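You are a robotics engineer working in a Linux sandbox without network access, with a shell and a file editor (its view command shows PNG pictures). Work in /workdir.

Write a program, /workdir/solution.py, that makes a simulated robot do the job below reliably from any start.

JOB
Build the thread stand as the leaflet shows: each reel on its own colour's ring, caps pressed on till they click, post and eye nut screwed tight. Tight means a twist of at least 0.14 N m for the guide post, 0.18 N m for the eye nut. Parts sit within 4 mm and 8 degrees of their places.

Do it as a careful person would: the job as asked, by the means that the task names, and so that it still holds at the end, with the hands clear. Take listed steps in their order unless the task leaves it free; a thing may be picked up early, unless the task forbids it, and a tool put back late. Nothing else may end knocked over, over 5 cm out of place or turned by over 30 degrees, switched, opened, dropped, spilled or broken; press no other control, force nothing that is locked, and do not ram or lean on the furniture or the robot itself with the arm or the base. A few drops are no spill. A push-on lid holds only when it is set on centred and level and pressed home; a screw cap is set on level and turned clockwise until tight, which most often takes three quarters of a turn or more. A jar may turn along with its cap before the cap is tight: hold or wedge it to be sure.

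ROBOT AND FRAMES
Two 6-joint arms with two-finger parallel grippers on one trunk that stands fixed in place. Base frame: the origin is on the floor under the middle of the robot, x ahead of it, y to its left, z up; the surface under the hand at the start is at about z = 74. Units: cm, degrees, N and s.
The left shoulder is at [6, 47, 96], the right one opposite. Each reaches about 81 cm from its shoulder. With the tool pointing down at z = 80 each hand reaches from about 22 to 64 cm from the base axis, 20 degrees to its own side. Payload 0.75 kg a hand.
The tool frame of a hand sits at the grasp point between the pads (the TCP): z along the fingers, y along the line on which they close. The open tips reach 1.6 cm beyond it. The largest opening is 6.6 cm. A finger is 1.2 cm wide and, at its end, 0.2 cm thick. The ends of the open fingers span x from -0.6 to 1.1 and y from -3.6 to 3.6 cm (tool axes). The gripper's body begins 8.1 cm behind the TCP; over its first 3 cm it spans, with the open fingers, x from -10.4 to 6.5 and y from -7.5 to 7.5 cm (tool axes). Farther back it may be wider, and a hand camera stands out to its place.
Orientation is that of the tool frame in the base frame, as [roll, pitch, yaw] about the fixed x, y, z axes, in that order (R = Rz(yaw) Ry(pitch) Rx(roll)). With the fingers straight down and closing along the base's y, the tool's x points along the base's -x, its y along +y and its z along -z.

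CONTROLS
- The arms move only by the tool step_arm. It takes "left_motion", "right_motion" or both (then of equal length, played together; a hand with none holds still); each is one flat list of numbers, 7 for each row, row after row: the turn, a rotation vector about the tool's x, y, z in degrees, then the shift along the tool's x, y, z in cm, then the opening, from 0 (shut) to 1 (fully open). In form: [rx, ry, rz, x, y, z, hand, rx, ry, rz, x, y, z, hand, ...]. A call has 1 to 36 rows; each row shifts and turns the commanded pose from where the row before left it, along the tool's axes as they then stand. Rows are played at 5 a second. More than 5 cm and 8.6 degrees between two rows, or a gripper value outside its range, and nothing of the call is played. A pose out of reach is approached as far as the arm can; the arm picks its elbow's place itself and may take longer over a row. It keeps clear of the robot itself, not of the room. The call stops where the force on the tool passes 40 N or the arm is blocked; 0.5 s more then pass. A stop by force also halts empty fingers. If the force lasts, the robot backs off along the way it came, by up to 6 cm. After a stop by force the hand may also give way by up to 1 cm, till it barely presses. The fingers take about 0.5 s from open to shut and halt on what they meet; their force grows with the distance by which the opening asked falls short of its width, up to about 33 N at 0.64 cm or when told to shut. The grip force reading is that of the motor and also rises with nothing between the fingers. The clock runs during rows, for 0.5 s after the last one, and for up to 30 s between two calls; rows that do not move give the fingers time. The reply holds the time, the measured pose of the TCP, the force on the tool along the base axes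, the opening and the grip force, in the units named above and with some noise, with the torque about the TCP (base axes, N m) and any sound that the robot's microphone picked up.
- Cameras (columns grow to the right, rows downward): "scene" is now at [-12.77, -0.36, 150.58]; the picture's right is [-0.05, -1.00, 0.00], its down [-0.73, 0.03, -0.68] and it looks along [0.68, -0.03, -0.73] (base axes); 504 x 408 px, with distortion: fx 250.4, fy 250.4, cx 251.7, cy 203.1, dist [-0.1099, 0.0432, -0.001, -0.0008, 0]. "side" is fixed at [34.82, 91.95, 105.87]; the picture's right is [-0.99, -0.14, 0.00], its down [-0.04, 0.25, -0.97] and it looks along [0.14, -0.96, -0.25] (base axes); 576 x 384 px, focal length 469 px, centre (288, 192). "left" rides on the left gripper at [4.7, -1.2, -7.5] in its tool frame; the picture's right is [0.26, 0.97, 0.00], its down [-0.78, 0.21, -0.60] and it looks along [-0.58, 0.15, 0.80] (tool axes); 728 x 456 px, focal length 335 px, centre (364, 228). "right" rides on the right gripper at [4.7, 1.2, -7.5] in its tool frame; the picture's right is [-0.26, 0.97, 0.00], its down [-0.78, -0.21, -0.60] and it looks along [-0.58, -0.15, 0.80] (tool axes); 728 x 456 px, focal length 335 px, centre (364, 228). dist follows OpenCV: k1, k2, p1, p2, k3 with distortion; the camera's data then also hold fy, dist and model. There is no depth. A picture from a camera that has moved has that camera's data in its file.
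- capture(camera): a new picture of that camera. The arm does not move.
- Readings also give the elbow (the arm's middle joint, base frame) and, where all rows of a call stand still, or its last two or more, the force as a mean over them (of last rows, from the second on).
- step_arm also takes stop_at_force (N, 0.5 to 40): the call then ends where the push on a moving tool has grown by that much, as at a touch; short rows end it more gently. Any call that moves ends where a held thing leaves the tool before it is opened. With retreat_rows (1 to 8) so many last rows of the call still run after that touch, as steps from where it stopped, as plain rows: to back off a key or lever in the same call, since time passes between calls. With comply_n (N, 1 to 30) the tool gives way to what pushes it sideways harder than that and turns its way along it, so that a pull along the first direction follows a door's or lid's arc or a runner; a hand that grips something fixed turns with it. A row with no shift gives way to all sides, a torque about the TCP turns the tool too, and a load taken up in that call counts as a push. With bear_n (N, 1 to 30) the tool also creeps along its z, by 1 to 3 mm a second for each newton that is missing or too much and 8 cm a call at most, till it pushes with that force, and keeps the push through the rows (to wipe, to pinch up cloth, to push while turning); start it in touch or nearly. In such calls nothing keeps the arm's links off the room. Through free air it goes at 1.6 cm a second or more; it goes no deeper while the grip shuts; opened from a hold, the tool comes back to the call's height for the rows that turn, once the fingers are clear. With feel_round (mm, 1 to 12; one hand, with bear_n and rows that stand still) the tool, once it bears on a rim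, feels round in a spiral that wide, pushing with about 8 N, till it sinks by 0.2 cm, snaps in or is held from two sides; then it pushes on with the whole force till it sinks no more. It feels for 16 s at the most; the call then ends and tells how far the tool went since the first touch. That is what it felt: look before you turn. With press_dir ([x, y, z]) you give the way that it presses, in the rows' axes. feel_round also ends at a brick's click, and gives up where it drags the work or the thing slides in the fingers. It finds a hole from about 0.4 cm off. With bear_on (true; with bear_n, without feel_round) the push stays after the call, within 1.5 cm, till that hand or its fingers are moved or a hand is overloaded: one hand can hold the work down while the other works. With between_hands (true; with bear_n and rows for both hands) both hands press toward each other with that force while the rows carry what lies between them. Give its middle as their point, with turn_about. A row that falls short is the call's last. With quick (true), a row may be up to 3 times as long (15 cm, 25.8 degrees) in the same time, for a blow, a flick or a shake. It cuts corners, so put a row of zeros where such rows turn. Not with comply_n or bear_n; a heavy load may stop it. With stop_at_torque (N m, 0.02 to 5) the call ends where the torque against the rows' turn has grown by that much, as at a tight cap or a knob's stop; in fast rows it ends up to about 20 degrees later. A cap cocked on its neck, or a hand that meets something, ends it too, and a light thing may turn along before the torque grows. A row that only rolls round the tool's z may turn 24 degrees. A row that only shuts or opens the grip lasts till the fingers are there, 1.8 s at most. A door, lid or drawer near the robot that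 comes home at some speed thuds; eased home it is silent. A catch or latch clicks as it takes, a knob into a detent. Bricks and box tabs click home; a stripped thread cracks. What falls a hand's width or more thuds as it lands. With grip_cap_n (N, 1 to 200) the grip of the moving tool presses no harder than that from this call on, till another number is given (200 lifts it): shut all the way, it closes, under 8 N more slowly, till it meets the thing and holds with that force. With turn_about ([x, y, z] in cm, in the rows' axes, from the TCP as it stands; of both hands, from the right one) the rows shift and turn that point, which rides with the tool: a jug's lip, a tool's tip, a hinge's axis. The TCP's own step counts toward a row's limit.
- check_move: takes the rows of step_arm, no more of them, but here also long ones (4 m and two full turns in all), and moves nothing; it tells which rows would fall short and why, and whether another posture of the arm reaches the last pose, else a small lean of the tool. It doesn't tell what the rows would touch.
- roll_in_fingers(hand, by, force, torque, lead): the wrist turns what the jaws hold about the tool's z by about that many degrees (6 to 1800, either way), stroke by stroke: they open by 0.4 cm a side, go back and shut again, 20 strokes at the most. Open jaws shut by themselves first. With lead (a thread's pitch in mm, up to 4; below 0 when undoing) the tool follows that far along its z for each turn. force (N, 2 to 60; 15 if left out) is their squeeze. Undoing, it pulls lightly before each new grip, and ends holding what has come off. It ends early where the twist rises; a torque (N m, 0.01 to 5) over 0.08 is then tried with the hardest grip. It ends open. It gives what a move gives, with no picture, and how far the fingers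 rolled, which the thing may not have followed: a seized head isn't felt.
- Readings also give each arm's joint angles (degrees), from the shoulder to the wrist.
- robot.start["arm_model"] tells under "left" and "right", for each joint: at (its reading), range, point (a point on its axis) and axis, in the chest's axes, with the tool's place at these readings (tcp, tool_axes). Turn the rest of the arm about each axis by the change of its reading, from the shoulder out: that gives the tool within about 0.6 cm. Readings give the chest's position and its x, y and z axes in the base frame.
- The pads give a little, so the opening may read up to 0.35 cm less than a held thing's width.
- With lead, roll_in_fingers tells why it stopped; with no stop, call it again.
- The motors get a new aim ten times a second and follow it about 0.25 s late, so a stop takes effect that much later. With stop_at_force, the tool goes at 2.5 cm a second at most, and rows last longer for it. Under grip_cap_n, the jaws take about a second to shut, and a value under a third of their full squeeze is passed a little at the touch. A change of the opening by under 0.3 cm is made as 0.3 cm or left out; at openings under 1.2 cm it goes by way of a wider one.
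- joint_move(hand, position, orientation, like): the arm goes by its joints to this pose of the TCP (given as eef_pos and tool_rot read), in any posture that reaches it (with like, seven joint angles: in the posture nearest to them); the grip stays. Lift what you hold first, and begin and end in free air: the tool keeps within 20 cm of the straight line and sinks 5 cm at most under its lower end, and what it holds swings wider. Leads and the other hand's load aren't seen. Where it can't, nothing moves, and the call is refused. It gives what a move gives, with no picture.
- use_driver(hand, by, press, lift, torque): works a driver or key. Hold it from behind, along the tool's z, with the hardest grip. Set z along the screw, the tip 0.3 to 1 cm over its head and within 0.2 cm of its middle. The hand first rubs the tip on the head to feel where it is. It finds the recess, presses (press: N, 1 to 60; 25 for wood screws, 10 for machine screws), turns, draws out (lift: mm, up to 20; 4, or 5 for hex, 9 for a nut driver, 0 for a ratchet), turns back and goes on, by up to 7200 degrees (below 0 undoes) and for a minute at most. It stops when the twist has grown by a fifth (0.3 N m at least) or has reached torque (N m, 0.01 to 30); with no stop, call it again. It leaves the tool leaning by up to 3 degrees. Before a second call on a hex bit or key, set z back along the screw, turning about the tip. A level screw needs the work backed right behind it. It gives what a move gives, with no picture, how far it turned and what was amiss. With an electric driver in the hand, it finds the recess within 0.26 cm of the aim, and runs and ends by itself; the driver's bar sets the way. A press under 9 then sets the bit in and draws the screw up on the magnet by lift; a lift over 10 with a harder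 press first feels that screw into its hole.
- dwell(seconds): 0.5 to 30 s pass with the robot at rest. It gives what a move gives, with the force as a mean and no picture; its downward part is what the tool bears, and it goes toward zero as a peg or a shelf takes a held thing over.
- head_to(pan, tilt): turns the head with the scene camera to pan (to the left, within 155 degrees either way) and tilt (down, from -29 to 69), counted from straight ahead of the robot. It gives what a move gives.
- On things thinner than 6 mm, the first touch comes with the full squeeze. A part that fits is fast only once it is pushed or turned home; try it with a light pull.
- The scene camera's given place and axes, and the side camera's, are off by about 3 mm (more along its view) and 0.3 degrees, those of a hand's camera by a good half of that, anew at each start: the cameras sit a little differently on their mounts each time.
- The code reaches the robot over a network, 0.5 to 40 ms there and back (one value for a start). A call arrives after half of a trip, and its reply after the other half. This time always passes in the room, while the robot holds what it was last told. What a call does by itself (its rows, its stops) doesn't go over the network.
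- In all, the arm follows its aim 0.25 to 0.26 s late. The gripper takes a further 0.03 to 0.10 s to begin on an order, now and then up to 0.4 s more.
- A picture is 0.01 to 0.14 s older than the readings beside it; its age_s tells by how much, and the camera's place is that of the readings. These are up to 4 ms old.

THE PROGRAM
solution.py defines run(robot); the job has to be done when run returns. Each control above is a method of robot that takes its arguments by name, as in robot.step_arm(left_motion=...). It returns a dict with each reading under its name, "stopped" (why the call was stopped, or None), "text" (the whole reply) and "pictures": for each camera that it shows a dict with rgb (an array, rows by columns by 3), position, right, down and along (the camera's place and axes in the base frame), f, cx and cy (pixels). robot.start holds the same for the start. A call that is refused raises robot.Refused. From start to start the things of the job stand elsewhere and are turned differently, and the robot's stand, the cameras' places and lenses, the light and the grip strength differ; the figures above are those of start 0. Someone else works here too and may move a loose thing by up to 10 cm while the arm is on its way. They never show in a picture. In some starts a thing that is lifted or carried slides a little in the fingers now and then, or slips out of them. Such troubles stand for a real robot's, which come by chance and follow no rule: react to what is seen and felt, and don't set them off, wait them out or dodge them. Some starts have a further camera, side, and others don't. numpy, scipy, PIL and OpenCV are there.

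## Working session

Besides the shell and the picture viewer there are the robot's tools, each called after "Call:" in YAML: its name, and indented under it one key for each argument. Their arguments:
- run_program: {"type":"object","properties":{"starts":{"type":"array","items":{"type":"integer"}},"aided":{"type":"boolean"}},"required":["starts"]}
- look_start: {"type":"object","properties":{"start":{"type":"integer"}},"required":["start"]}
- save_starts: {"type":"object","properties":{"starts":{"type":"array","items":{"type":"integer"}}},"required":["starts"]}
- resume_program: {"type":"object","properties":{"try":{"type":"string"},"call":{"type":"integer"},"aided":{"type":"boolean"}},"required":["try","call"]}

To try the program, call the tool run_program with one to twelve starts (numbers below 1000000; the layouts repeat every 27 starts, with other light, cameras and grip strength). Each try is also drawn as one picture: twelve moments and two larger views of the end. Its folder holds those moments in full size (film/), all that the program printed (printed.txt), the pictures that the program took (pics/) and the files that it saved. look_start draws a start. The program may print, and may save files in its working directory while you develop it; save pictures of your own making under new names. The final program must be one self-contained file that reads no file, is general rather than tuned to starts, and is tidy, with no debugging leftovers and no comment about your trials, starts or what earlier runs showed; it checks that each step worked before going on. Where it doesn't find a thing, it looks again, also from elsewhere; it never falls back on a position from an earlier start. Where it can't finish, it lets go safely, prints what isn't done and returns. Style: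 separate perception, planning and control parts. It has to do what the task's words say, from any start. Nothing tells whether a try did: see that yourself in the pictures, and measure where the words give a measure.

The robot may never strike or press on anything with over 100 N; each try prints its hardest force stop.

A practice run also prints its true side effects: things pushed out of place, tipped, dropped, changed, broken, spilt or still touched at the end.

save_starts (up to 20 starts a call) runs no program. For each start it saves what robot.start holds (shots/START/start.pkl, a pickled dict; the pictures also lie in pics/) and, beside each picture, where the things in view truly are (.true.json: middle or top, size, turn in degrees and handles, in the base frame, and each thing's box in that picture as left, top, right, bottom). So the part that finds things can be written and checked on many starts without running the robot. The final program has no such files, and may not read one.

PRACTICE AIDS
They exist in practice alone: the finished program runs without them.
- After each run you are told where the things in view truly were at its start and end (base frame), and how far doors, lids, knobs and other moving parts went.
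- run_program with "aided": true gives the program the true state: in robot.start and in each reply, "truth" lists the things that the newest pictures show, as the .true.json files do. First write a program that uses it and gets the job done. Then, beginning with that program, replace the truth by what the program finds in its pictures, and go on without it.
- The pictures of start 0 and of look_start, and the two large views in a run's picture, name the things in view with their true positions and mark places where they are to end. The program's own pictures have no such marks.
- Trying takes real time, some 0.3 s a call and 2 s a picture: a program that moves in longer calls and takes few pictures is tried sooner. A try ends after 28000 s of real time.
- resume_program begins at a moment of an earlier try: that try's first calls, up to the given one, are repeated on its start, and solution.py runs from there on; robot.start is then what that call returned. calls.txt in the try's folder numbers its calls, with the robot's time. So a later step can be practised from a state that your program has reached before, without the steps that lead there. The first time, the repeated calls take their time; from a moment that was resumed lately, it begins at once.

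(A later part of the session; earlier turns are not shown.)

```bash
cd /workdir; cat src/h_plan.py src/i_grasp.py src/m_hand.py
```

```text
# =============================================================================
# Planning
# =============================================================================

class Room:
    """The height of what stands on the table, for telling where a hand is free."""

    CELL = 0.2
    CORNER = np.array([0.0, -80.0])
    SIZE = (500, 800)

    def __init__(self, solids):
        self.height = np.full(self.SIZE, Bench.TABLE, np.float32)
        self.widened = {}
        for solid in solids:
            if isinstance(solid, Part):
                dots = solid.dots(0.12)
                np.maximum.at(self.height, self.cells(dots), dots[:, 2])
                continue
            rows, columns = self.cells(solid.corners)
            span = np.s_[rows.min():rows.max() + 1, columns.min():columns.max() + 1]
            xy = self.CORNER + (np.moveaxis(np.mgrid[span], 0, -1) + 0.5) * self.CELL
            roofs = solid.planes[solid.planes[:, 2] > 0.01]
            top = (-(xy @ roofs[:, :2].T + roofs[:, 3]) / roofs[:, 2]).min(-1)
            under = solid.gap(np.dstack([xy, top])) < 0.01
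            self.height[span] = np.maximum(self.height[span], top * under)

    def cells(self, points):
        cell = ((points[..., :2] - self.CORNER) / self.CELL).astype(np.int32)
        return np.clip(cell[..., 0], 0, self.SIZE[0] - 1), np.clip(cell[..., 1], 0, self.SIZE[1] - 1)

    def above(self, points, margin):
        """How high the points are above all that is within `margin` sideways."""
        size = 2 * round(margin / self.CELL) + 1
        if size not in self.widened:
            self.widened[size] = cv2.dilate(self.height, cv2.getStructuringElement(cv2.MORPH_ELLIPSE, (size, size)))
        return points[..., 2] - self.widened[size][self.cells(points)]

    def clearance(self, chain, q, opening, margin, held=None):
        """How far the hand could sink from each of these joint vectors."""
        p, R = chain.pose(q)
        blades, rest = Gripper.dots(round(opening, 1))
        if held is not None:
            blades = np.vstack([blades, held.dots(0.6)])
        elbow, wrist, _, _ = chain.ideal_links(q + chain.error[:6])
        forearm = wrist[:, None] + np.linspace(0, 0.7, 8)[:, None] * (elbow - wrist)[:, None]
        return np.min([self.above(p[:, None] + blades @ inverse(R), margin).min(1),
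                       self.above(p[:, None] + rest @ inverse(R), margin + 0.8).min(1) - 0.4,
                       self.above(forearm, 5).min(1) - 5], 0)


def rising(chain, q, height, step=2.0):
    """Joint vectors that take the tool straight up from q, as far as it gets; at the
    end of its reach it leans to get higher."""
    p, R = chain.pose(q)
    rises = np.linspace(0, height, int(height / step) + 2)
    leans = np.radians(sorted(np.arange(-30, 40, 1.5), key=abs))
    turns = exp_rot(leans[:, None] * unit(np.cross(p - chain.shoulder, UP))) @ R
    paths = chain.solve(p + rises[:, None, None] * UP, turns)
    good = chain.slack(paths) > min(0.02, chain.slack(q) - 0.001)
    return paths[np.arange(len(rises)), good.argmax(1)][np.logical_and.accumulate(good.any(1))]


def turning(R, point, at, angle, sink=0.0):
    """Tool poses that turn from R clockwise about the upright through `at`, with a point
    of the tool staying on it and sinking by `sink`."""
    share = np.linspace(0, 1, int(abs(angle) / np.radians(7.6)) + 2)[1:]
    R = rot_z(-angle * share) @ R
    return at - sink * share[:, None] * UP - R @ point, R


def between(chain, q0, q1):
    """Joint vectors from q0 to q1, closer together at both ends."""
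    p, R = chain.ideal_pose(np.linspace(q0, q1, 9))
    steps = np.maximum(np.linalg.norm(np.diff(p, axis=0), axis=1) / 3.6,
                       np.linalg.norm(log_rot(inverse(R[:-1]) @ R[1:]), axis=1) / np.radians(7))
    t = np.linspace(0, 1, int(max(8 * steps.max(), np.abs(q1 - q0).max() / np.radians(8))) + 4)
    return q0 + (t - 0.08 * np.sin(2 * np.pi * t))[:, None] * (q1 - q0)


def route(chain, room, q0, q1, opening, held, margin):
    """The lowest way up from q0, across, and down to q1, as three legs; None if there is none."""
    def free(path):
        fine = np.vstack([path, (path[1:] + path[:-1]) / 2])
        return room.clearance(chain, fine, opening, margin, held).min() > margin

    rises = (0, 1.5, 3, 5, 7, 10, 13, 17, 22)
    ups = [[leg for leg in (rising(chain, q, h) for h in rises) if free(leg[-1:])] for q in (q0, q1)]
    for up, down in sorted(itertools.product(*ups), key=lambda legs: sum(chain.pose(leg[-1])[0][2] for leg in legs)):
        across = between(chain, up[-1], down[-1])
        if free(across):
            return up, across, down[::-1]
    return None


SIGHT = np.array([-0.34, 0.0, 0.94])    # the way from a hand's camera through the gap between its fingers


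def viewpoints(chain, room, point, distances, margin, leans=(-30, -15, 0, 15, 30, 42)):
    """Joint vectors from which the hand's camera has the point in plain sight."""
    heading, lean, distance = grid(np.radians(np.arange(0, 360, 15)), np.radians(leans), distances)
    R = tool_rot(heading, lean)
    sight = unit(SIGHT - [0, chain.eye_at[1] / 9, 0])
    eye = point - distance[:, None] * (R @ sight)
    p = eye - R @ chain.eye_at
    q = chain.solve(p, R)
    good = chain.slack(q) > 0.05
    good[good] = room.clearance(chain, q[good], Gripper.WIDEST, margin) > margin
    return q[good]


def effort(q0, q1):
    return np.abs((q1 - q0) * [2.5, 2, 1.5, 1, 1, 0.8]).max(-1) + 0.2 * np.abs(q1 - q0).sum(-1)


def unlike(choices, first, count):
    """So many of the joint vectors as differ most, in an order that is quick to go through."""
    chosen = [first]
    for _ in range(count):
        apart = np.linalg.norm((choices[:, None] - np.array(chosen)) * [2, 2, 2, 1, 1.5, 0.8], axis=-1).min(1)
        chosen.append(choices[apart.argmax()])
    tour = [chosen.pop(0)]
    while chosen:
        tour.append(chosen.pop(int(effort(tour[-1], np.array(chosen)).argmin())))
    return tour[1:]


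# For each shape: the stretch of its length that gives the pads a hold, and where to aim them.
BANDS = {SPINDLE: ((1.6, 6.6), (3.3, 4.3, 5.4)), REEL: ((0.8, 5.0), (1.6, 2.9, 4.2)),
         CAP: ((0.06, 1.05), np.linspace(0.05, 1.05, 7)), DISC: ((0.12, 0.75), (0.45, 0.6, 0.75, 0.9)),
         NUT: ((0.08, 1.18), (0.55, 0.75, 0.95, 1.15)), POST: ((10.7, 13.4), (11.5, 12.3))}
SPINS = rot_z(np.radians(np.arange(0, 360, 10)))
ELBOW_ROOM = 1.5    # how much wider than a part the fingers open round it


def opening_for(shape):
    return 2 * shape.radius + ELBOW_ROOM


class Holds:
    """Ways to hold a shape, each as the part's middle and axes in the tool frame.  The
    part's axis always lies midway between the fingers, at some pitch to them."""

    def __init__(self, parts):
        self.parts = parts
        self.at, self.rot = np.array([p.at for p in parts]), np.array([p.rot for p in parts])
        self.pitch = np.arccos(np.clip(-self.rot[:, 2, 2], -1, 1))
        shape = parts[0].shape
        band, step = np.linspace(*BANDS[shape][0], 40, retstep=True)
        points = self.at[:, None] + (band - shape.length / 2)[:, None] * self.rot[:, None, :, 2]
        cover = np.clip(Gripper.on_pad(points), 0, 0.45).sum(1) * step
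        self.cost = 1.5 * np.square(np.maximum(1 - cover / 0.33, 0))

    @classmethod
    @functools.cache
    def all(cls, shape):
        parts = []
        for pitch, height, deep in zip(*grid(np.radians(np.arange(-180, 180, 6)), BANDS[shape][1], (0.4, 0.75))):
            axis = np.array([-math.sin(pitch), 0, -math.cos(pitch)])
            part = Part(shape, Gripper.PAD - deep * UP - (height - shape.length / 2) * axis, axis)
            if (deep < 0.5 or abs(axis[0]) > 0.5) and min(b.gap(part.dots(1.0)).min() for b in Gripper.BODY) > 1:
                parts.append(part)
        return cls([part for part, cost in zip(parts, cls(parts).cost) if cost < 0.9])


def stances(chain, room, part, holds, rise=4.0, spins=len(SPINS)):
    """For each hold, the cost of the best way to have the hand on the part where it is
    and to rise from there, and the joints for it.  Only so many `spins` of the hand
    about the part's axis are checked against the room."""
    R = part.rot @ SPINS @ inverse(holds.rot)[:, None]
    p = part.at - np.einsum("nsij,nj->nsi", R, holds.at)
    cost, q = np.full(R.shape[:2], np.inf), np.zeros((*R.shape[:2], 6))
    good = (R[..., 2, 2] < -0.5) & (np.abs(R[..., 2, 1]) < 0.58)
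    q[good] = chain.solve(p[good], R[good])
    slack = np.minimum(chain.slack(q[good]), chain.slack(chain.solve(p[good] + rise * UP, R[good])))
    cost[good] = (np.where(slack > 0.04, np.maximum(0.6 - 3 * slack, 0), np.inf) + 3 * R[good][:, 2, 1] ** 2
                  + 0.5 * (1 + R[good][:, 2, 2]) + 0.05 * np.square(q[good][:, [3, 5]]).sum(1))
    good = np.isfinite(cost) & (cost <= np.sort(cost, 1)[:, spins - 1:spins])
    cost[~good] = np.inf
    if good.any():
        tight, wide = (room.clearance(chain, q[good], opening_for(part.shape), margin) for margin in (0.2, 0.8))
        cost[good] += np.where(tight > 0.05, 1.2 * np.square(np.maximum(1 - tight / 0.4, 0)) + 0.6 * (wide < 0), np.inf)
    best = cost.argmin(1)
    return cost[np.arange(len(best)), best], q[np.arange(len(best)), best]


def seat_stances(chain, room, seat, holds):
    """As `stances`, for a seat; also gives which way up the part goes, as 1 or -1."""
    options = []
    for sign in (1, -1)[:1 + (seat.shape is REEL)]:
        part = seat.filled()
        part.rot = frame_about(sign * UP)
        cost, q = stances(chain, room, part, holds, seat.depth + 2.5)
        pitch = holds.pitch if sign > 0 else np.pi - holds.pitch
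        if seat.shape in (POST, NUT):
            cost = cost + np.where(pitch < 0.06, 0, 0.8) + 6 * pitch ** 2
        else:
            cost = cost + (0.3 if seat.shape is REEL else 1.5) * pitch ** 2
        if seat.shape is SPINDLE:
            cost = cost + 0.15 * np.linalg.norm(holds.at - SPINDLE.length / 2 * holds.rot[..., 2] - Gripper.PAD, axis=1)
        options.append((cost, q, np.full(len(cost), sign)))
    best = np.argmin([cost for cost, _, _ in options], 0)
    return [np.array(values)[best, np.arange(len(best))] for values in zip(*options)]


def rest_spots(bench, room, chains, avoid=None):
    """Free places on the mat: two that suit each arm and two that both can share."""
    x, y = grid(np.arange(-11.5, 12), np.arange(-31.5, 32))
    spots = bench.mat.at + np.c_[x, y, 0 * x] @ bench.mat.rot.T
    spots = spots[room.above(spots, 4.4) > -0.3]
    if avoid:
        spots = spots[avoid(spots) < -4.4]
    apart = np.array([np.linalg.norm((spots - chain.shoulder)[:, :2], axis=1) for chain in chains])
    cramped = 4.0 * (room.above(spots, 7) < -0.3) + 4.0 * (room.above(spots, 11) < -5)
    chosen = []
    for cost in (apart.max(0), *(np.abs(far - 47) for far in apart)):
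        for _ in range(2):
            free = np.all([np.linalg.norm(spots - spot, axis=1) > 6 for spot in chosen] + [np.isfinite(cost)], 0)
            if free.any():
                chosen.append(spots[free][(cost + cramped)[free].argmin()])
    return chosen


class Relay:
    """Plans how a part gets to its goal: at once, or by being set down and taken anew,
    by the same hand or the other.  With no seat, the goal is any free place to rest."""

    def __init__(self, chains, bench, part, seat=None, avoid=None):
        self.chains, self.seat, self.holds = chains, seat, Holds.all(part.shape)
        self.room = Room(bench.solids(part))
        self.spots = rest_spots(bench, self.room, chains, avoid)
        self.rests, self.onward = [], np.zeros(0)
        self.ahead = np.array([seat_stances(chain, self.room, seat, self.holds)[0] if seat
                               else np.full(len(self.holds.cost), np.inf) for chain in chains])

    def add_rests(self):
        """Work out, for each way to set the part down, what it costs from there on."""
        shape = self.holds.parts[0].shape
        standing = {REEL: [UP, -UP], CAP: [UP, -UP], NUT: [UP], DISC: [UP]}.get(shape, [])
        lying = [] if shape is DISC else list(level(np.radians(np.arange(0, 360, 30))))
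        for spot, axis in itertools.product(self.spots, standing + lying):
            self.rests.append(Part(shape, spot, axis))
            self.rests[-1].at[2] = self.rests[-1].resting(Bench.FELT)
        costs = np.array([[stances(chain, self.room, rest, self.holds, spins=2)[0] for chain in self.chains]
                          for rest in self.rests])
        rolling = np.array([0.6 * (abs(rest.axis[2]) < 0.5) for rest in self.rests])
        direct = self.ahead
        for _ in range(3):
            taking = (costs + self.holds.cost + self.ahead).min((1, 2)) + 1 if self.seat else 0
            self.onward = rolling + taking
            self.ahead = np.minimum(direct, (costs + self.onward[:, None, None]).min(0))

    def first(self, part, direct=False):
        """How to take the part: the cost of all that follows, which arm, the hold and the joints."""
        cost, q = map(np.array, zip(*[stances(chain, self.room, part, self.holds) for chain in self.chains]))
        if (cost + self.holds.cost + self.ahead).min() > 2.5 and self.spots and not self.rests and not direct:
            self.add_rests()
        total = cost + self.holds.cost + self.ahead
        arm, hold = np.unravel_index(total.argmin(), total.shape)
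        return total[arm, hold], arm, self.holds.parts[hold], q[arm, hold]

    def then(self, chain, held):
        """Where the held part goes next: the cost, the joints, and the rest or, for the seat, None."""
        holds = Holds([held])
        options = [(np.inf, None, None)]
        if self.seat:
            cost, q, _ = seat_stances(chain, self.room, self.seat, holds)
            options.append((cost[0], q[0], None))
        if min(option[0] for option in options) > 3 and self.spots and not self.rests:
            self.add_rests()
        for rest, onward in zip(self.rests, self.onward):
            if np.isfinite(onward):
                cost, q = stances(chain, self.room, rest, holds)
                options.append((cost[0] + onward, q[0], rest))
        return min(options, key=lambda option: option[0])


def sweep_of(base, stops):
    """A function that tells how far inside the base's track through these stops points lie."""
    legs = [np.linspace(a, b, 12) for a, b in zip([base.at, *stops], stops)]
    bases = [Base(at, base.rot) for at in np.vstack(legs)]
    return lambda points: np.max([b.inside(points) for b in bases], 0)


def haul_plan(bench, chains):
    """Stops that take the base to where the right hand can stand upright over its middle,
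    the left one reaches all its holes, and few loose parts lie in the way."""
    base, best = bench.base, (np.inf, None)
    left, right = (chain.shoulder for chain in chains)
    fixed = np.vstack([s.dots(1.0) for s in bench.mat.solids()[1:] + [p for p in bench.loose if p.shape is POST]])
    others = [part.dots(1.0) for part in bench.loose if part.shape not in (POST, SPINDLE)]
    for x, y in zip(*grid(np.arange(33.0, 47), np.arange(-14.0, 3))):
        end = np.array([x, y, base.at[2]])
        reach = np.linalg.norm((end - right)[:2])
        if reach > 54.6 or bench.mat.inside(end) < 6.3:
            continue
        for stops in ([end], [np.array([x, base.at[1], base.at[2]]), end]):
            sweep = sweep_of(base, stops)
            cost = (0.25 * np.linalg.norm((end - left)[:2]) + 0.3 * max(0, reach - 53) + 0.2 * len(stops)
                    + 0.2 * max(0, 8 - bench.mat.inside(end))
                    + 3 * max(0, sweep(fixed).max() - min(-2.5, base.inside(fixed).max() - 0.01))
                    + sum(sweep(dots).max() > -1.5 for dots in others))
            best = min(best, (cost, stops), key=lambda entry: entry[0])
    return best[1]


def tool_for(held, part, R):
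    """The tool pose, turned as little as can be from R, that has the held part where `part` is."""
    R = turn_onto(R @ held.axis, part.axis) @ R
    return part.at - R @ held.at, R


def standoff(chain, room, whole_room, q, opening, least, held=None):
    """The shift back from q to where the hand has its goal in view and a free straight way to it."""
    p, R = chain.pose(q)
    up = unit(UP - R[2, 1] * R[:, 1])
    for share, distance in itertools.product((0.75, 0.4, 0), least + np.arange(0, 5, 1.5)):
        back = distance * unit(up - share * (up + R[:, 2]))
        path = chain.solve(p + np.linspace(0.1, 1, 7)[:, None] * back, R)
        if (chain.slack(path).min() > 0.01 and room.clearance(chain, path, opening, 0.2).min() > 0
                and whole_room.clearance(chain, path[-1:], opening, 0.8, held)[0] > 0.5):
            return back
    return least * up


# =============================================================================
# Control
# =============================================================================

class Trouble(Exception):
    """A step didn't work."""


class Hand:
    """Moves one arm so that the real tool, not the read one, gets where it is sent."""

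    FRICTION = np.radians([0.2, 0.6, 0.55, 0.3, 0.15, 0.4])   # how far a moving joint trails its aim
    RUN_UP = np.radians([0.2, 0.5, 0.5, 0.3, -0.5, 0.3])       # a move that is sure to free each joint
    STIFFNESS = np.array([43, 265, 227, 10.4, 37, 10.4])       # N m per radian

    def __init__(self, robot, side):
        self.robot, self.side = robot, side
        self.chain = Chain(robot.start, side)
        self.sag = np.zeros(6)          # aim minus reading, friction apart
        self.held = None                # the part between the fingers, in the tool frame
        self.sounds = ""
        self.take(robot.start, rebase=True)
        self.opening = self.width

    @property
    def width(self):
        return self.reply[self.side + "_grip_width"]

    @property
    def force(self):
        return np.array(self.reply.get(self.side + "_mean force", self.reply[self.side + "_ft_force"]))

    @property
    def aim(self):
        """What the motors are told."""
        return self.chain.ideal_joints(*self.command)

    def pose(self):
        return self.chain.pose(self.q)

    def place(self, point):
        """Where a point of the tool is."""
        p, R = self.pose()
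        return p + R @ point

    def has_part(self):
        """Are the fingers as far apart as the part that they should hold is wide?"""
        return self.held is not None and abs(self.width - 2 * self.held.shape.radius + 0.1) < 0.35

    def solids(self):
        """The whole arm, roughly."""
        elbow, wrist, _, _ = self.chain.ideal_links(self.q + self.chain.error[:6])
        hand = [block.placed(*self.pose()) for block in Gripper.fingers(self.width) + Gripper.BODY]
        return [link(self.chain.shoulder, elbow, 7), link(elbow, wrist, 5), *hand]

    def take(self, reply, rebase=False):
        """Take in a reply's readings; after a stop the aim starts anew from them."""
        self.reply = reply
        self.sounds += " ".join(line for line in reply["text"].splitlines() if line.startswith("heard"))
        self.q = self.chain.ideal_joints(*tool_reading(reply, self.side))
        if rebase or reply["stopped"] or "out of reach" in reply["text"]:
            self.goal = self.q.copy()   # where the joints should be
            self.command = self.chain.ideal_pose(self.q)
            self.way = np.zeros(6)      # the way each joint moved last
            return False
        return True

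    def look(self):
        picture = self.robot.capture(camera=self.side)["pictures"][self.side]
        R = picture_axes(picture) @ self.chain.eye_rot.T
        self.q = self.chain.ideal_joints(picture["position"] - R @ self.chain.eye_at, R)
        return HandView(picture, self.chain, self.q, self.width)

    def play(self, aims, rest=0, **options):
        """One row for each aim, more where a row would be too long.  Rows count in hundredths."""
        opening = min(1.0, max(0.0, self.opening / Gripper.WIDEST))
        rows, after = [], []
        p, R = self.command
        for goal, axes in zip(*self.chain.ideal_pose(np.reshape(aims, (-1, 6)))):
            count = int(max(np.linalg.norm(goal - p) / 4.8, np.degrees(np.linalg.norm(log_rot(R.T @ axes))) / 8.4)) + 1
            for left in range(count, 0, -1):
                turn, shift = np.round([np.degrees(log_rot(R.T @ axes)) / left, R.T @ (goal - p) / left], 2)
                p, R = p + R @ shift, R @ exp_rot(np.radians(turn))
                rows.append([*turn, *shift, opening])
                after.append((p, R))
        rows += [[0, 0, 0, 0, 0, 0, opening]] * rest
        after += [(p, R)] * rest
        for batch in np.array_split(np.arange(len(rows)), math.ceil(len(rows) / 36)):
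            motion = [float(v) for k in batch for v in rows[k]]
            try:
                reply = self.robot.step_arm(**{self.side + "_motion": motion}, **options)
            except self.robot.Refused as refusal:
                raise Trouble(f"the {self.side} hand's move was refused: {refusal}") from refusal
            self.command = after[batch[-1]]
            if not self.take(reply):
                raise Trouble(f"the {self.side} hand stopped: {reply['stopped'] or 'out of reach'}")

    def follow(self, path, rest=1, free=True, **options):
        """Go through these joint vectors, leading each joint by its friction."""
        aims, moved = [], np.zeros(6)
        for q in path:
            step = q - self.goal
            moved = np.where(step * moved >= 0, moved + step, step)
            self.way = np.clip(self.way + step / np.radians(0.05), -1, 1)
            self.goal = q.copy()
            aims.append(q + self.sag + self.FRICTION * self.way)
        self.play(aims, rest, **options)
        if free:
            sure = np.abs(moved) > np.radians(1.0)
            self.sag = self.sag + np.clip(self.goal - self.q, -0.01, 0.01) * np.where(sure, 0.5, 0.0)

    def travel(self, room, q, margin):
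        """Go to these joints over whatever is in the way."""
        for gap in (margin, 0.7 * margin, 0.4 * margin):
            legs = route(self.chain, room, self.goal, q, max(self.opening, self.width), self.held, gap)
            if legs:
                break
        else:
            raise Trouble(f"the {self.side} hand found no free way")
        legs = [leg for leg in legs if np.abs(leg[-1] - leg[0]).max() > 1e-3]
        if legs:
            self.follow(np.vstack(legs), free=False)
            for _ in range(2):
                miss = np.clip(self.goal - self.q, -0.04, 0.04)
                self.sag = self.sag + 0.8 * miss
                if np.linalg.norm(self.pose()[0] - self.chain.pose(self.goal)[0]) < 0.6:
                    break
                self.way = np.where(np.abs(miss) > 0.005, np.sign(miss), self.way)
                self.follow([self.goal], free=False)

    def line(self, p, R=None, step=2.5, **options):
        """Straight line of the TCP, `step` cm a row."""
        p0, R0 = self.chain.pose(self.goal)
        turn = log_rot(R0.T @ (R0 if R is None else R))
        n = int(max(np.linalg.norm(p - p0) / step, np.degrees(np.linalg.norm(turn)) / 7)) + 1
        t = np.arange(1, n + 1)[:, None] / n
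        self.follow(self.joints_for(p0 + (p - p0) * t, R0 @ exp_rot(turn * t)), **options)

    def turn(self, point, at, angle, sink=0.0, **options):
        """Turn clockwise about the upright through `at`, keeping a point of the tool there."""
        self.follow(self.joints_for(*turning(self.chain.pose(self.goal)[1], point, at, angle, sink)), **options)

    def joints_for(self, p, R):
        q = self.chain.solve(p, R)
        if np.min(self.chain.slack(q)) < min(0.0, self.chain.slack(self.goal)) - 0.12:
            raise Trouble(f"the {self.side} hand doesn't reach there")
        return q

    def trim(self, p, R, point, tolerance=0.05, height=0.2, slide=UP, tries=9):
        """Bring a point of the tool to where it is at the pose p, R, or up to `height` above
        or below that along `slide`.  Joints stick when they are sent only a little way, so
        each try backs off upward and comes anew.  True if it got there."""
        self.goal, sag = self.joints_for(p, R), self.sag
        for k in range(tries + 1):
            miss = p + R @ point - self.place(point)
            if np.linalg.norm(miss - slide * miss[2] / slide[2]) < tolerance * (1 + k / 6) and abs(miss[2]) < height:
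                return True
            if k < tries:
                self.way = np.sign(self.RUN_UP)
                near, far = self.FRICTION * self.way, -self.FRICTION * self.way - self.RUN_UP
                self.play(self.goal + self.sag + np.vstack([far, np.linspace(far, near, 3)]), 1)
                self.sag = np.clip(self.sag + 0.6 * (self.goal - self.q), sag - 0.015, sag + 0.015)
        self.sag = sag
        return False

    def dip(self, point):
        """How a point of the tool moves, per cm that it sinks, when the shoulder alone is lowered."""
        way = self.chain.jacobian(self.q, self.place(point))[:3, 1]
        return way / -way[2]

    def peck(self, point, z):
        """Lower a point of the tool to that height, or onto what is in the way, with a few
        newtons.  One joint alone does it, so that friction can't bend the way."""
        self.goal, self.way = self.q.copy(), np.eye(6)[1]
        at = self.place(point)
        self.goal[1] += (z - at[2]) / self.chain.jacobian(self.q, at)[2, 1]
        aims = np.linspace(self.q, self.goal, 4)[1:] + self.sag + self.FRICTION * self.way
        self.play(aims, 1)

    def load(self, point, force):
        """The lead that the joints need to push with that force at a point of the tool."""
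        return self.chain.jacobian(self.q, self.place(point))[:3].T @ force / 100 / self.STIFFNESS

    def bear(self, point, z, force, done, step):
        """Take a point of the tool straight down toward that height, pushing harder
        where it sticks, until it stays with that force or `done` says so."""
        R = self.chain.pose(self.goal)[1]
        line, drift, push, stays = self.place(point)[:2], np.zeros(2), 0.0, 0
        for _ in range(int((self.place(point)[2] - z) / step) + 14):
            before = self.place(point)
            sink = np.clip(before[2] - z, 0.1, step)
            self.goal = self.joints_for(np.r_[line + drift, before[2] - sink] - R @ point, R)
            self.way = np.clip((self.goal - self.q) / np.radians(0.1), -1, 1)
            self.play([self.goal + self.sag + self.FRICTION * self.way + self.load(point, -push * UP)], 1)
            after = self.place(point)
            drift = np.clip(drift + 0.5 * (line - after[:2]), -0.3, 0.3)
            stuck = before[2] - after[2] < 0.4 * step
            stays = stays + 1 if stuck and push >= force else 0
            if done() or after[2] < z - 0.45 or stays > (after[2] > z + 0.2):
                break
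            push = min(force, push + 4.0 * stuck)

    def draw(self, point, R, goal, tolerance):
        """Pull a gripped thing along until a point of the tool is at the goal."""
        start = self.place(point)
        lead = np.zeros(3)
        for _ in range(int(np.linalg.norm(goal - start)) + 14):
            at = self.place(point)
            if np.linalg.norm((goal - at)[:2]) < tolerance:
                return
            along = unit(goal - start)
            ahead = start + along * min((at - start) @ along + 1.2, np.linalg.norm(goal - start))
            self.goal = self.chain.solve(ahead + lead - R @ point, R)
            self.play(np.linspace(self.aim, self.goal + self.sag, 3)[1:])
            lead = lead + 0.6 * (ahead - self.place(point)) * [1, 1, 0]
            if np.linalg.norm(lead) > 7:
                break
        raise Trouble("the thing that is being drawn is stuck")

    def relax(self):
        """Stop pushing, and stay."""
        self.goal, self.way = self.q.copy(), np.zeros(6)
        self.play([self.goal + self.sag], 1)

    def grip(self, opening, force=200):
        self.opening = opening
        self.play([], 4 if force > 30 else 7, grip_cap_n=force)
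        return self.width

    def twist(self):
        """The torque with which the hand turns clockwise, the wrist's friction included."""
        first = self.reply[self.side + "_moment"][2]
        self.play([], 1)
        return (first + self.reply[self.side + "_moment"][2]) / 2
```

```bash
cd /workdir; cat src/p_job.py src/q_work.py src/r_build.py
```

```text
# =============================================================================
# The job
# =============================================================================

class Scout:
    """Both hands, what they know of the bench, and how they find out."""

    def __init__(self, robot):
        self.robot = robot
        self.hands = [Hand(robot, side) for side in SIDES]
        self.chains = [hand.chain for hand in self.hands]
        self.calibration = Calibration(dict(zip(SIDES, self.chains)))
        self.bench = None
        self.album = []     # the hands' pictures so far

    def room(self, *without):
        return Room(self.bench.solids(*without))

    def parked(self, hand):
        return hand.chain.ideal_joints(hand.chain.shoulder * [1, 1.08, 1] + [25, 0, 8], tool_rot(0.0, 0.0))

    def is_parked(self, hand):
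        return np.abs(hand.goal - self.parked(hand)).max() < 0.1

    def park(self, *hands):
        for hand in hands:
            if not self.is_parked(hand):
                hand.travel(self.room(), self.parked(hand))

    def move(self, hand, q, margin=1.5):
        """One hand works at a time, while the other waits at its side of the table."""
        self.park(*[other for other in self.hands if other is not hand])
        hand.travel(self.room(), q, margin)

    def overview(self):
        picture = self.robot.capture(camera="scene")["pictures"]["scene"]
        return View(picture, picture["position"], picture_axes(picture), [s for h in self.hands for s in h.solids()])

    def find_bench(self):
        for hand in self.hands:
            up = rising(hand.chain, hand.goal, max(0.0, 106 - hand.pose()[0][2]))
            hand.opening = Gripper.WIDEST
            hand.follow(np.vstack([up, between(hand.chain, up[-1], self.parked(hand))]))
        for pan, tilt in ((0, 50), (12, 44), (-12, 56)):
            self.robot.head_to(pan=pan, tilt=tilt)
            view = self.overview()
            mat, base = find_mat(view), find_base(view, WORK_MIDDLE, WORK_HALF)
            if mat and base:
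                Fit(base, [view], [], [0.5, 0.5, 0.01, 0.001, 0.001, 0.05], (4, 3))
                self.bench = Bench(mat, base, find_leaflet(view, mat))
                self.bench.loose = self.bench.stocked()
                return
        raise Trouble("the kit isn't to be seen")

    def sight_base(self, view, doubt):
        """Fit the base's rings in a hand's picture; `doubt` is how far off it may seem to be."""
        base = self.bench.base
        yaw = math.atan2(base.rot[1, 0], base.rot[0, 0])
        seen = find_base(view, base.at[:2], (10 + doubt, 10 + doubt), np.arange(-doubt, doubt + 0.1, 1.0),
                         yaw + np.radians(np.arange(-2 * doubt, 2 * doubt + 1, 3)))
        if seen is None:
            return None
        fit = Fit(seen, [view], self.bench.screens(base), [2, 2, 2, 0.1, 0.1, 0.1], (10, 7, 5, 3, 2, 2))
        return fit if fit.support > 0.6 and fit.count > 150 else None

    def calibrate(self, hand):
        """Look at the base from postures that differ widely, the first ones from well above it."""
        for distances, margin, doubt in (((32, 38), 7, 6), ((20, 26, 32), 3, 2)):
            choices = viewpoints(hand.chain, self.room(), self.bench.base.at, distances, margin)
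            choices = choices[np.abs(choices[:, 3]) < 1.5]
            for q in unlike(choices, hand.goal, 7) if doubt < 6 else choices[np.argsort(effort(hand.goal, choices))[:12:6]]:
                self.move(hand, q, margin)
                self.album.append(hand.look())
                fit = self.sight_base(self.album[-1], doubt)
                if fit:
                    self.calibration.add(hand.side, self.album[-1], fit)
                    self.bench.base = self.calibration.base
        if len(self.calibration.sightings[hand.side]) < 5:
            raise Trouble(f"the {hand.side} hand can't make out the base")

    def refine_mat(self):
        bench = self.bench
        others = [part for part in bench.loose if part.shape not in (SPINDLE, POST)]
        Fit(bench.mat, [view.update() for view in self.album], bench.screens(), [0.7, 0.7, 0.01, 0.001, 0.001, 0.02], (12, 8, 5, 3))
        bench.loose = bench.stocked() + others

    def look_at(self, place, count=2, distances=(20, 24)):
        """Pictures of a place by one hand, from directions that differ."""
        room, screens = self.room(), [s for s in self.bench.screens() if s.gap(place) > 0.3]
        probes = place + np.vstack([circle(1.2, 0, 6)[0], [0, 0, 0]])
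        options = []
        for hand in self.hands:
            q = viewpoints(hand.chain, room, place, distances, 2.5, (-30, -15, 0, 15, 30))
            eyes = np.reshape([hand.chain.eye(one)[0] for one in q], (-1, 3))
            cost = effort(hand.goal, q) + 6 * (1 - unit(eyes - place)[:, 2]) + 2 * self.is_parked(hand)
            for i in np.argsort(cost)[:40]:
                hidden = np.any([screen.hides(probes, eyes[i]) for screen in screens], 0).mean()
                options.append((cost[i] + 8 * hidden, 8 * hidden, hand, q[i], unit(eyes[i] - place)))
        views = []
        while options and len(views) < count:
            _, _, hand, q, sight = min(options, key=lambda option: option[0])
            self.move(hand, q, 2.5)
            views.append(hand.look())
            options = [(effort(q, o[3]) + o[1] + 3 * (1 - o[4][2]), *o[1:]) for o in options
                       if o[2] is hand and angle_between(o[4], sight) > 0.33]
        return views

    def notice(self, views, place):
        """Bring what is known of the loose parts round a place up to date."""
        bench = self.bench

        def in_view(point):
            around = [s for s in bench.screens() if s.gap(point) > 1.5]
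            return [v for v in views if v.shows(point[None], around, border=35)[0]]

        leads = []
        for part in [p for p in bench.loose if np.linalg.norm((p.at - place)[:2]) < 12 and in_view(p.at)]:
            again = copy.copy(part)
            bench.loose.remove(part)
            if follow_up(again, in_view(part.at), bench.screens()):
                settle(again, bench)
                bench.loose.append(again)
            else:
                leads.append((2, part.kind, part.at))
        for view in views:
            search = Search(view, bench, bench.screens(), place[:2], (14, 14), 0.25)
            leads += [(value, kind, at) for kind in bench.missing() for value, at in search.spots(kind, 3) if value > 0.2]
        leads += [(0, kind, place) for kind in bench.missing()]
        tried = []
        for _, kind, at in sorted(leads, key=lambda lead: (KINDS[lead[1]][0] is not REEL, -lead[0])):
            fresh = all(k != kind or np.linalg.norm(at - a) > 1.2 for k, a in tried)
            if fresh and kind in bench.missing() and in_view(at) and all(p.gap(at) > 0.2 for p in bench.loose):
                tried.append((kind, at))
                half = 5 + KINDS[kind][0].length / 2
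                searches = [Search(view, bench, bench.screens(), at[:2], (half, half), 0.1) for view in in_view(at)]
                score, part = identify(kind, searches, at, 1.8)
                if score > 0.45 and all(other.gap(part.dots(1.0)).min() > -0.4 for other in bench.loose):
                    bench.loose.append(part)

    def study(self, place):
        views = self.look_at(place)
        self.notice(views, place)
        return views

    def hunt(self, wanted=None):
        """Find the parts whose places aren't known: first where the head's camera sees
        their colours, then wherever else they could lie.  Gives the pictures taken."""
        bench, views = self.bench, []

        def missing():
            return [kind for kind in bench.missing() if wanted in (None, kind)]

        self.park(*self.hands)
        search = Search(self.overview(), bench, bench.screens(), WORK_MIDDLE, WORK_HALF, 0.3)
        leads = [(value, kind, at) for kind in missing() for value, at in search.spots(kind)]
        for x, y in zip(*grid(np.arange(29.0, 68, 12.5), np.arange(-45.0, 46, 15))):
            at = np.array([x, y, Bench.FELT + 1])
            near = np.linalg.norm(search.points - at, axis=-1) < 9
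            if all(s.gap(at) > 0 for s in bench.leaflet):
                leads.append((0.05 * (1 - search.clear[near].mean()) * (bench.base.inside(at) < 0), None, at))
        last = self.hands[1].pose()[0]
        while missing():
            leads = [(value, kind, at) for value, kind, at in leads
                     if kind is None or kind in missing() and all(part.gap(at) > 1.0 for part in bench.loose)]
            if not leads:
                break
            likely = min(0.5, 0.8 * max(value for value, _, _ in leads))
            lead = min((lead for lead in leads if lead[0] >= likely),
                       key=lambda lead: np.linalg.norm(lead[2] - last) + 40 * (lead[2][1] * last[1] < 0))
            last = lead[2]
            leads = [other for other in leads if np.linalg.norm(other[2] - last) > 2]
            views += self.study(last)
        return views

    def refit_base(self, views):
        """Follow the base, with all that is on it, to where these pictures show it."""
        base = copy.copy(self.bench.base)
        fit = Fit(base, views, self.bench.screens(self.bench.base) + self.carried(views[-1]),
                  [0.3, 0.3, 0.2, 0.006, 0.006, 0.03], (14, 9, 5, 3, 2))
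        if fit.count > 40 and fit.support < 0.45:
            self.relocate_base()
            raise Trouble("the base wasn't where it had been")
        if fit.count > 40:
            self.bench.move_base(base)

    def carried(self, view):
        return [hand.held.placed(*hand.chain.pose(view.q)) for hand in self.hands if hand.held]

    def relocate_base(self):
        self.park(*self.hands)
        view = self.overview()
        base = find_base(view, WORK_MIDDLE, WORK_HALF)
        if base:
            self.bench.move_base(base)
        views = self.look_at(self.bench.base.at + 1.5 * UP, 1, (26, 30))
        fit = views and self.sight_base(views[0], 3)
        if not fit:
            raise Trouble("the base isn't to be seen")
        self.bench.move_base(Base([*fit.thing.at[:2], Bench.BASE_TOP], rot_z(math.atan2(*fit.thing.rot[1::-1, 0]))))

    def survey(self):
        self.find_bench()
        self.calibration.add_place(self.bench.base, 0.6)
        for hand in self.hands:
            self.calibrate(hand)
        self.refine_mat()
        self.album += self.hunt()
        self.refine_mat()


class Mover(Scout):
    """Takes things and sets them down."""

    def reach_for(self, hand, part, hold, q, room):
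        """Bring the open fingers round a part, following it by sight."""
        bench = self.bench
        hand.opening = opening_for(part.shape)
        p, R = hand.chain.pose(q)
        back = standoff(hand.chain, room, self.room(), q, hand.opening, 4.5)
        self.move(hand, hand.chain.solve(p + back, R))
        planned, views = copy.copy(part), []
        for away in (1.8, 0):
            views.append(hand.look())
            seen = copy.copy(part)
            if not follow_up(seen, views, bench.screens(part)):
                self.study(planned.at)
                raise Trouble(f"the {part.shape.name} wasn't where it had been")
            settle(seen, bench)
            part.at, part.rot = seen.at, seen.rot
            if np.linalg.norm(part.at - planned.at) > 1.2 or angle_between(part.axis, planned.axis) > 0.25:
                raise Trouble(f"the {part.shape.name} lies otherwise than planned for")
            p, R = tool_for(hold, part, R)
            hand.line(p + away * unit(back), R, 1.2)
        hand.trim(p, R, Gripper.PAD, 0.1, 0.12, tries=4)

    def take(self, hand, part, hold, q, room):
        self.reach_for(hand, part, hold, q, room)
        p, R = hand.pose()
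        held = part.placed(-R.T @ p, R.T)
        hand.held = Part(part.shape, held.at * [1, 0, 1], held.axis * [1, 0, 1], part.kind)
        self.bench.loose.remove(part)
        hand.grip(0)
        self.check_grip(hand)
        hand.line(p + 3.5 * UP, R, 1.0)
        self.check_held(hand, hand.look())

    def check_grip(self, hand):
        if abs(hand.width - 2 * hand.held.shape.radius + 0.1) > 0.35:
            raise Trouble(f"the {hand.held.shape.name} isn't between the fingers as it should be")

    def check_held(self, hand, view):
        self.check_grip(hand)
        held, support = held_in(view, hand.held)
        if support > 0.3:
            hand.held = held

    def let_go(self, hand):
        """Open the fingers and draw them back from the part.  Gives the part as it was left."""
        hand.relax()
        part = hand.held.placed(*hand.pose())
        hand.held = None
        hand.grip(opening_for(part.shape))
        p, R = hand.pose()
        room = self.room()
        back = standoff(hand.chain, room, Room(self.bench.solids() + [part]), hand.q, hand.opening, 4.5)
        hand.line(p + back, R, 1.2)
        return part

    def set_down(self, hand, rest, q):
        p, R = hand.chain.pose(q)
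        self.move(hand, hand.chain.solve(p + 2.5 * UP, R))
        self.check_held(hand, hand.look())
        p, R = tool_for(hand.held, rest, R)
        hand.line(p + 0.35 * UP, R, 1.0)
        hand.peck(hand.held.at, rest.at[2] - 0.45)
        part = self.let_go(hand)
        self.bench.loose.append(part)
        seen = copy.copy(part)
        if follow_up(seen, [hand.look()], self.bench.screens(part)):
            settle(seen, self.bench)
            part.at, part.rot = seen.at, seen.rot
        else:
            self.study(part.at)

    def carry(self, parts, seat=None, avoid=None):
        """Take the handiest of the parts, and bring it one stage on.  Gives the hand and
        the joints for the seat once it is held so that it can go there."""
        plans = []
        for part in parts:
            relay = Relay(self.chains, self.bench, part, seat, avoid)
            plans.append((*relay.first(part, direct=len(parts) > 1), part, relay))
        cost, arm, hold, q, part, relay = min(plans, key=lambda plan: plan[0])
        if cost > 2.5 and len(parts) > 1:
            cost, arm, hold, q, part, relay = min(((*r.first(p), p, r) for *_, p, r in plans), key=lambda plan: plan[0])
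        if not np.isfinite(cost):
            raise Trouble(f"no hand can get at the {part.shape.name}")
        hand = self.hands[arm]
        self.take(hand, part, hold, q, relay.room)
        cost, q, rest = relay.then(hand.chain, hand.held)
        if not np.isfinite(cost):
            raise Trouble(f"the {part.shape.name} can't be set down as it is held")
        if rest is None:
            return hand, q
        self.set_down(hand, rest, q)
        return None

    def haul(self, stops):
        """Draw the base over the mat by its stud."""
        bench = self.bench
        room, plans = self.room(bench.base), []
        heading, lean = grid(np.radians(np.arange(0, 360, 15)), np.radians(np.arange(-36, 37, 6)))
        R = tool_rot(heading, lean)
        for hand in self.hands:
            cost = np.abs(lean) + 0.02 * np.linalg.norm(stops[-1] - hand.chain.shoulder)
            for at in (*stops, bench.base.at + 6 * UP, bench.base.at):
                q = hand.chain.solve(at + 0.45 * UP - R @ Gripper.PAD, R)
                cost = cost + np.where(hand.chain.slack(q) > 0.1, 0.05 * np.abs(q[:, 3]), np.inf)
                cost = cost + np.where(room.clearance(hand.chain, q, 2.4, 1.0) > 0.5, 0, np.inf)
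            plans.append((cost.min(), hand, R[cost.argmin()]))
        cost, hand, R = min(plans, key=lambda plan: plan[0])
        if not np.isfinite(cost):
            raise Trouble("no hand can draw the base nearer")

        def over_stud(height):
            return bench.base.at + height * UP - R @ Gripper.PAD

        hand.opening = 2.4
        self.move(hand, hand.chain.solve(over_stud(6), R))
        self.refit_base([hand.look()])
        hand.line(over_stud(0.45), R, 1.2)
        hand.trim(over_stud(0.45), R, Gripper.PAD, 0.1, 0.12, tries=4)
        try:
            if abs(hand.grip(0) - 2 * STUD.radius) > 0.3:
                raise Trouble("the fingers missed the base's stud")
            for stop in stops:
                hand.draw(Gripper.PAD, R, stop + 0.45 * UP, 0.6 if stop is stops[-1] else 1.5)
        finally:
            hand.relax()
            bench.move_base(Base([*hand.place(Gripper.PAD)[:2], Bench.BASE_TOP], bench.base.rot))
            hand.grip(2.4)
            hand.line(hand.pose()[0] + 5 * UP, step=1.5)
        self.relocate_base()

    def bring_base_near(self):
        """The hands can stand upright, as screwing needs, only over the near part of the mat."""
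        bench = self.bench
        stops = haul_plan(bench, self.chains)
        sweep = sweep_of(bench.base, stops)
        in_the_way = [p for p in bench.loose if p.shape not in (POST, SPINDLE) and sweep(p.dots(1.0)).max() > -1.5]
        if in_the_way:
            self.carry(in_the_way[:1], avoid=sweep)
            return False
        self.haul(stops)
        return True


class Builder(Mover):
    """Puts the parts into their seats."""

    PUSH = {SPINDLE: 14, REEL: 0, CAP: 24, POST: 4, DISC: 4, NUT: 4}
    SEARCH = np.array([[0, 0], [0, 0], [1, 0], [-1, 0], [0, 1], [0, -1], [1, 1], [-1, -1], [1, -1], [-1, 1], [2, 0], [-2, 0]])

    def sight_seat(self, hand, seat, views):
        """Take a picture, and find in it the seat and the part that is to go there."""
        views.append(hand.look())
        self.check_held(hand, views[-1])
        self.refit_base(views[-2:])
        if seat.host:
            host = copy.copy(seat.host.part)
            screens = self.bench.screens(seat.host.part) + self.carried(views[-1])
            fit = Fit(host, views[-2:], screens, [0.1, 0.1, 0.03, 0.02, 0.02, 0.001], (6, 4, 3, 2))
            if fit.support > 0.4:
                seat.host.part = host

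    def enter(self, hand, seat, q):
        """Get the held part's lower end into the seat's mouth.  Gives that end, as a
        point of the tool, and the tool's axes."""
        R = hand.chain.pose(q)[1]
        sign = np.sign((R @ hand.held.axis)[2])

        def aim(height, shift=np.zeros(3)):
            goal = seat.filled(seat.depth + height)
            return tool_for(hand.held, Part(seat.shape, goal.at + shift, sign * UP), R)

        def tip():
            return hand.held.at - sign * seat.shape.length / 2 * hand.held.axis

        p, R = aim(0.4)
        room = self.room()
        back = standoff(hand.chain, room, room, hand.chain.solve(p, R), hand.width, 2.2, hand.held)
        self.move(hand, hand.chain.solve(p + back, R))
        views = []
        self.sight_seat(hand, seat, views)
        for offset in self.SEARCH:
            dip = hand.dip(tip())
            hand.line(*aim(0, -0.4 * dip), 1.0)
            self.sight_seat(hand, seat, views)
            toward = unit((seat.mouth() - views[-1].at) * [1, 1, 0])
            shift = 0.11 * (offset[0] * toward + offset[1] * np.cross(UP, toward))
            p, R = aim(0, shift - 0.4 * dip)
            hand.trim(p, R, tip(), 0.15 if seat.shape is REEL else 0.05, 0.22, dip)
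            self.note("hover", hand, seat, tip(), shift, views)
            hand.peck(tip(), seat.mouth()[2] - 0.55)
            self.note("peck", hand, seat, tip(), shift, views)
            if hand.place(tip())[2] < seat.mouth()[2] - 0.2:
                return tip(), R
            hand.goal = hand.q.copy()
            hand.line(hand.pose()[0] + 1.0 * UP, step=0.5)
        raise Trouble(f"the {seat.shape.name} won't go in")

    def insert(self, hand, seat, q):
        tip, R = self.enter(hand, seat, q)
        hand.sounds = ""
        hand.bear(tip, R, seat.mouth()[2] - seat.depth, self.PUSH[seat.shape], lambda: "snap" in hand.sounds,
                  0.8 if seat.shape is REEL else 0.35)
        self.note("bear", hand, seat, tip, None, None)
        if seat.shape in (POST, NUT):
            self.screw(hand, seat, tip)
        part = self.let_go(hand)
        seen = seat.filled()
        view = hand.look()
        shown = follow_up(seen, [view], self.bench.screens(), 0.15)
        self.note("seen", hand, seat, seen, shown, [view])
        seat.part = seat.filled()

    def install(self, seat):
        parts = [part for part in self.bench.loose if part.kind == seat.kind]
        if not parts:
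            self.hunt(seat.kind)
            return False
        ready = self.carry(parts, seat)
        if ready:
            self.insert(ready[0], seat, ready[1])
        return bool(seat.part)
```

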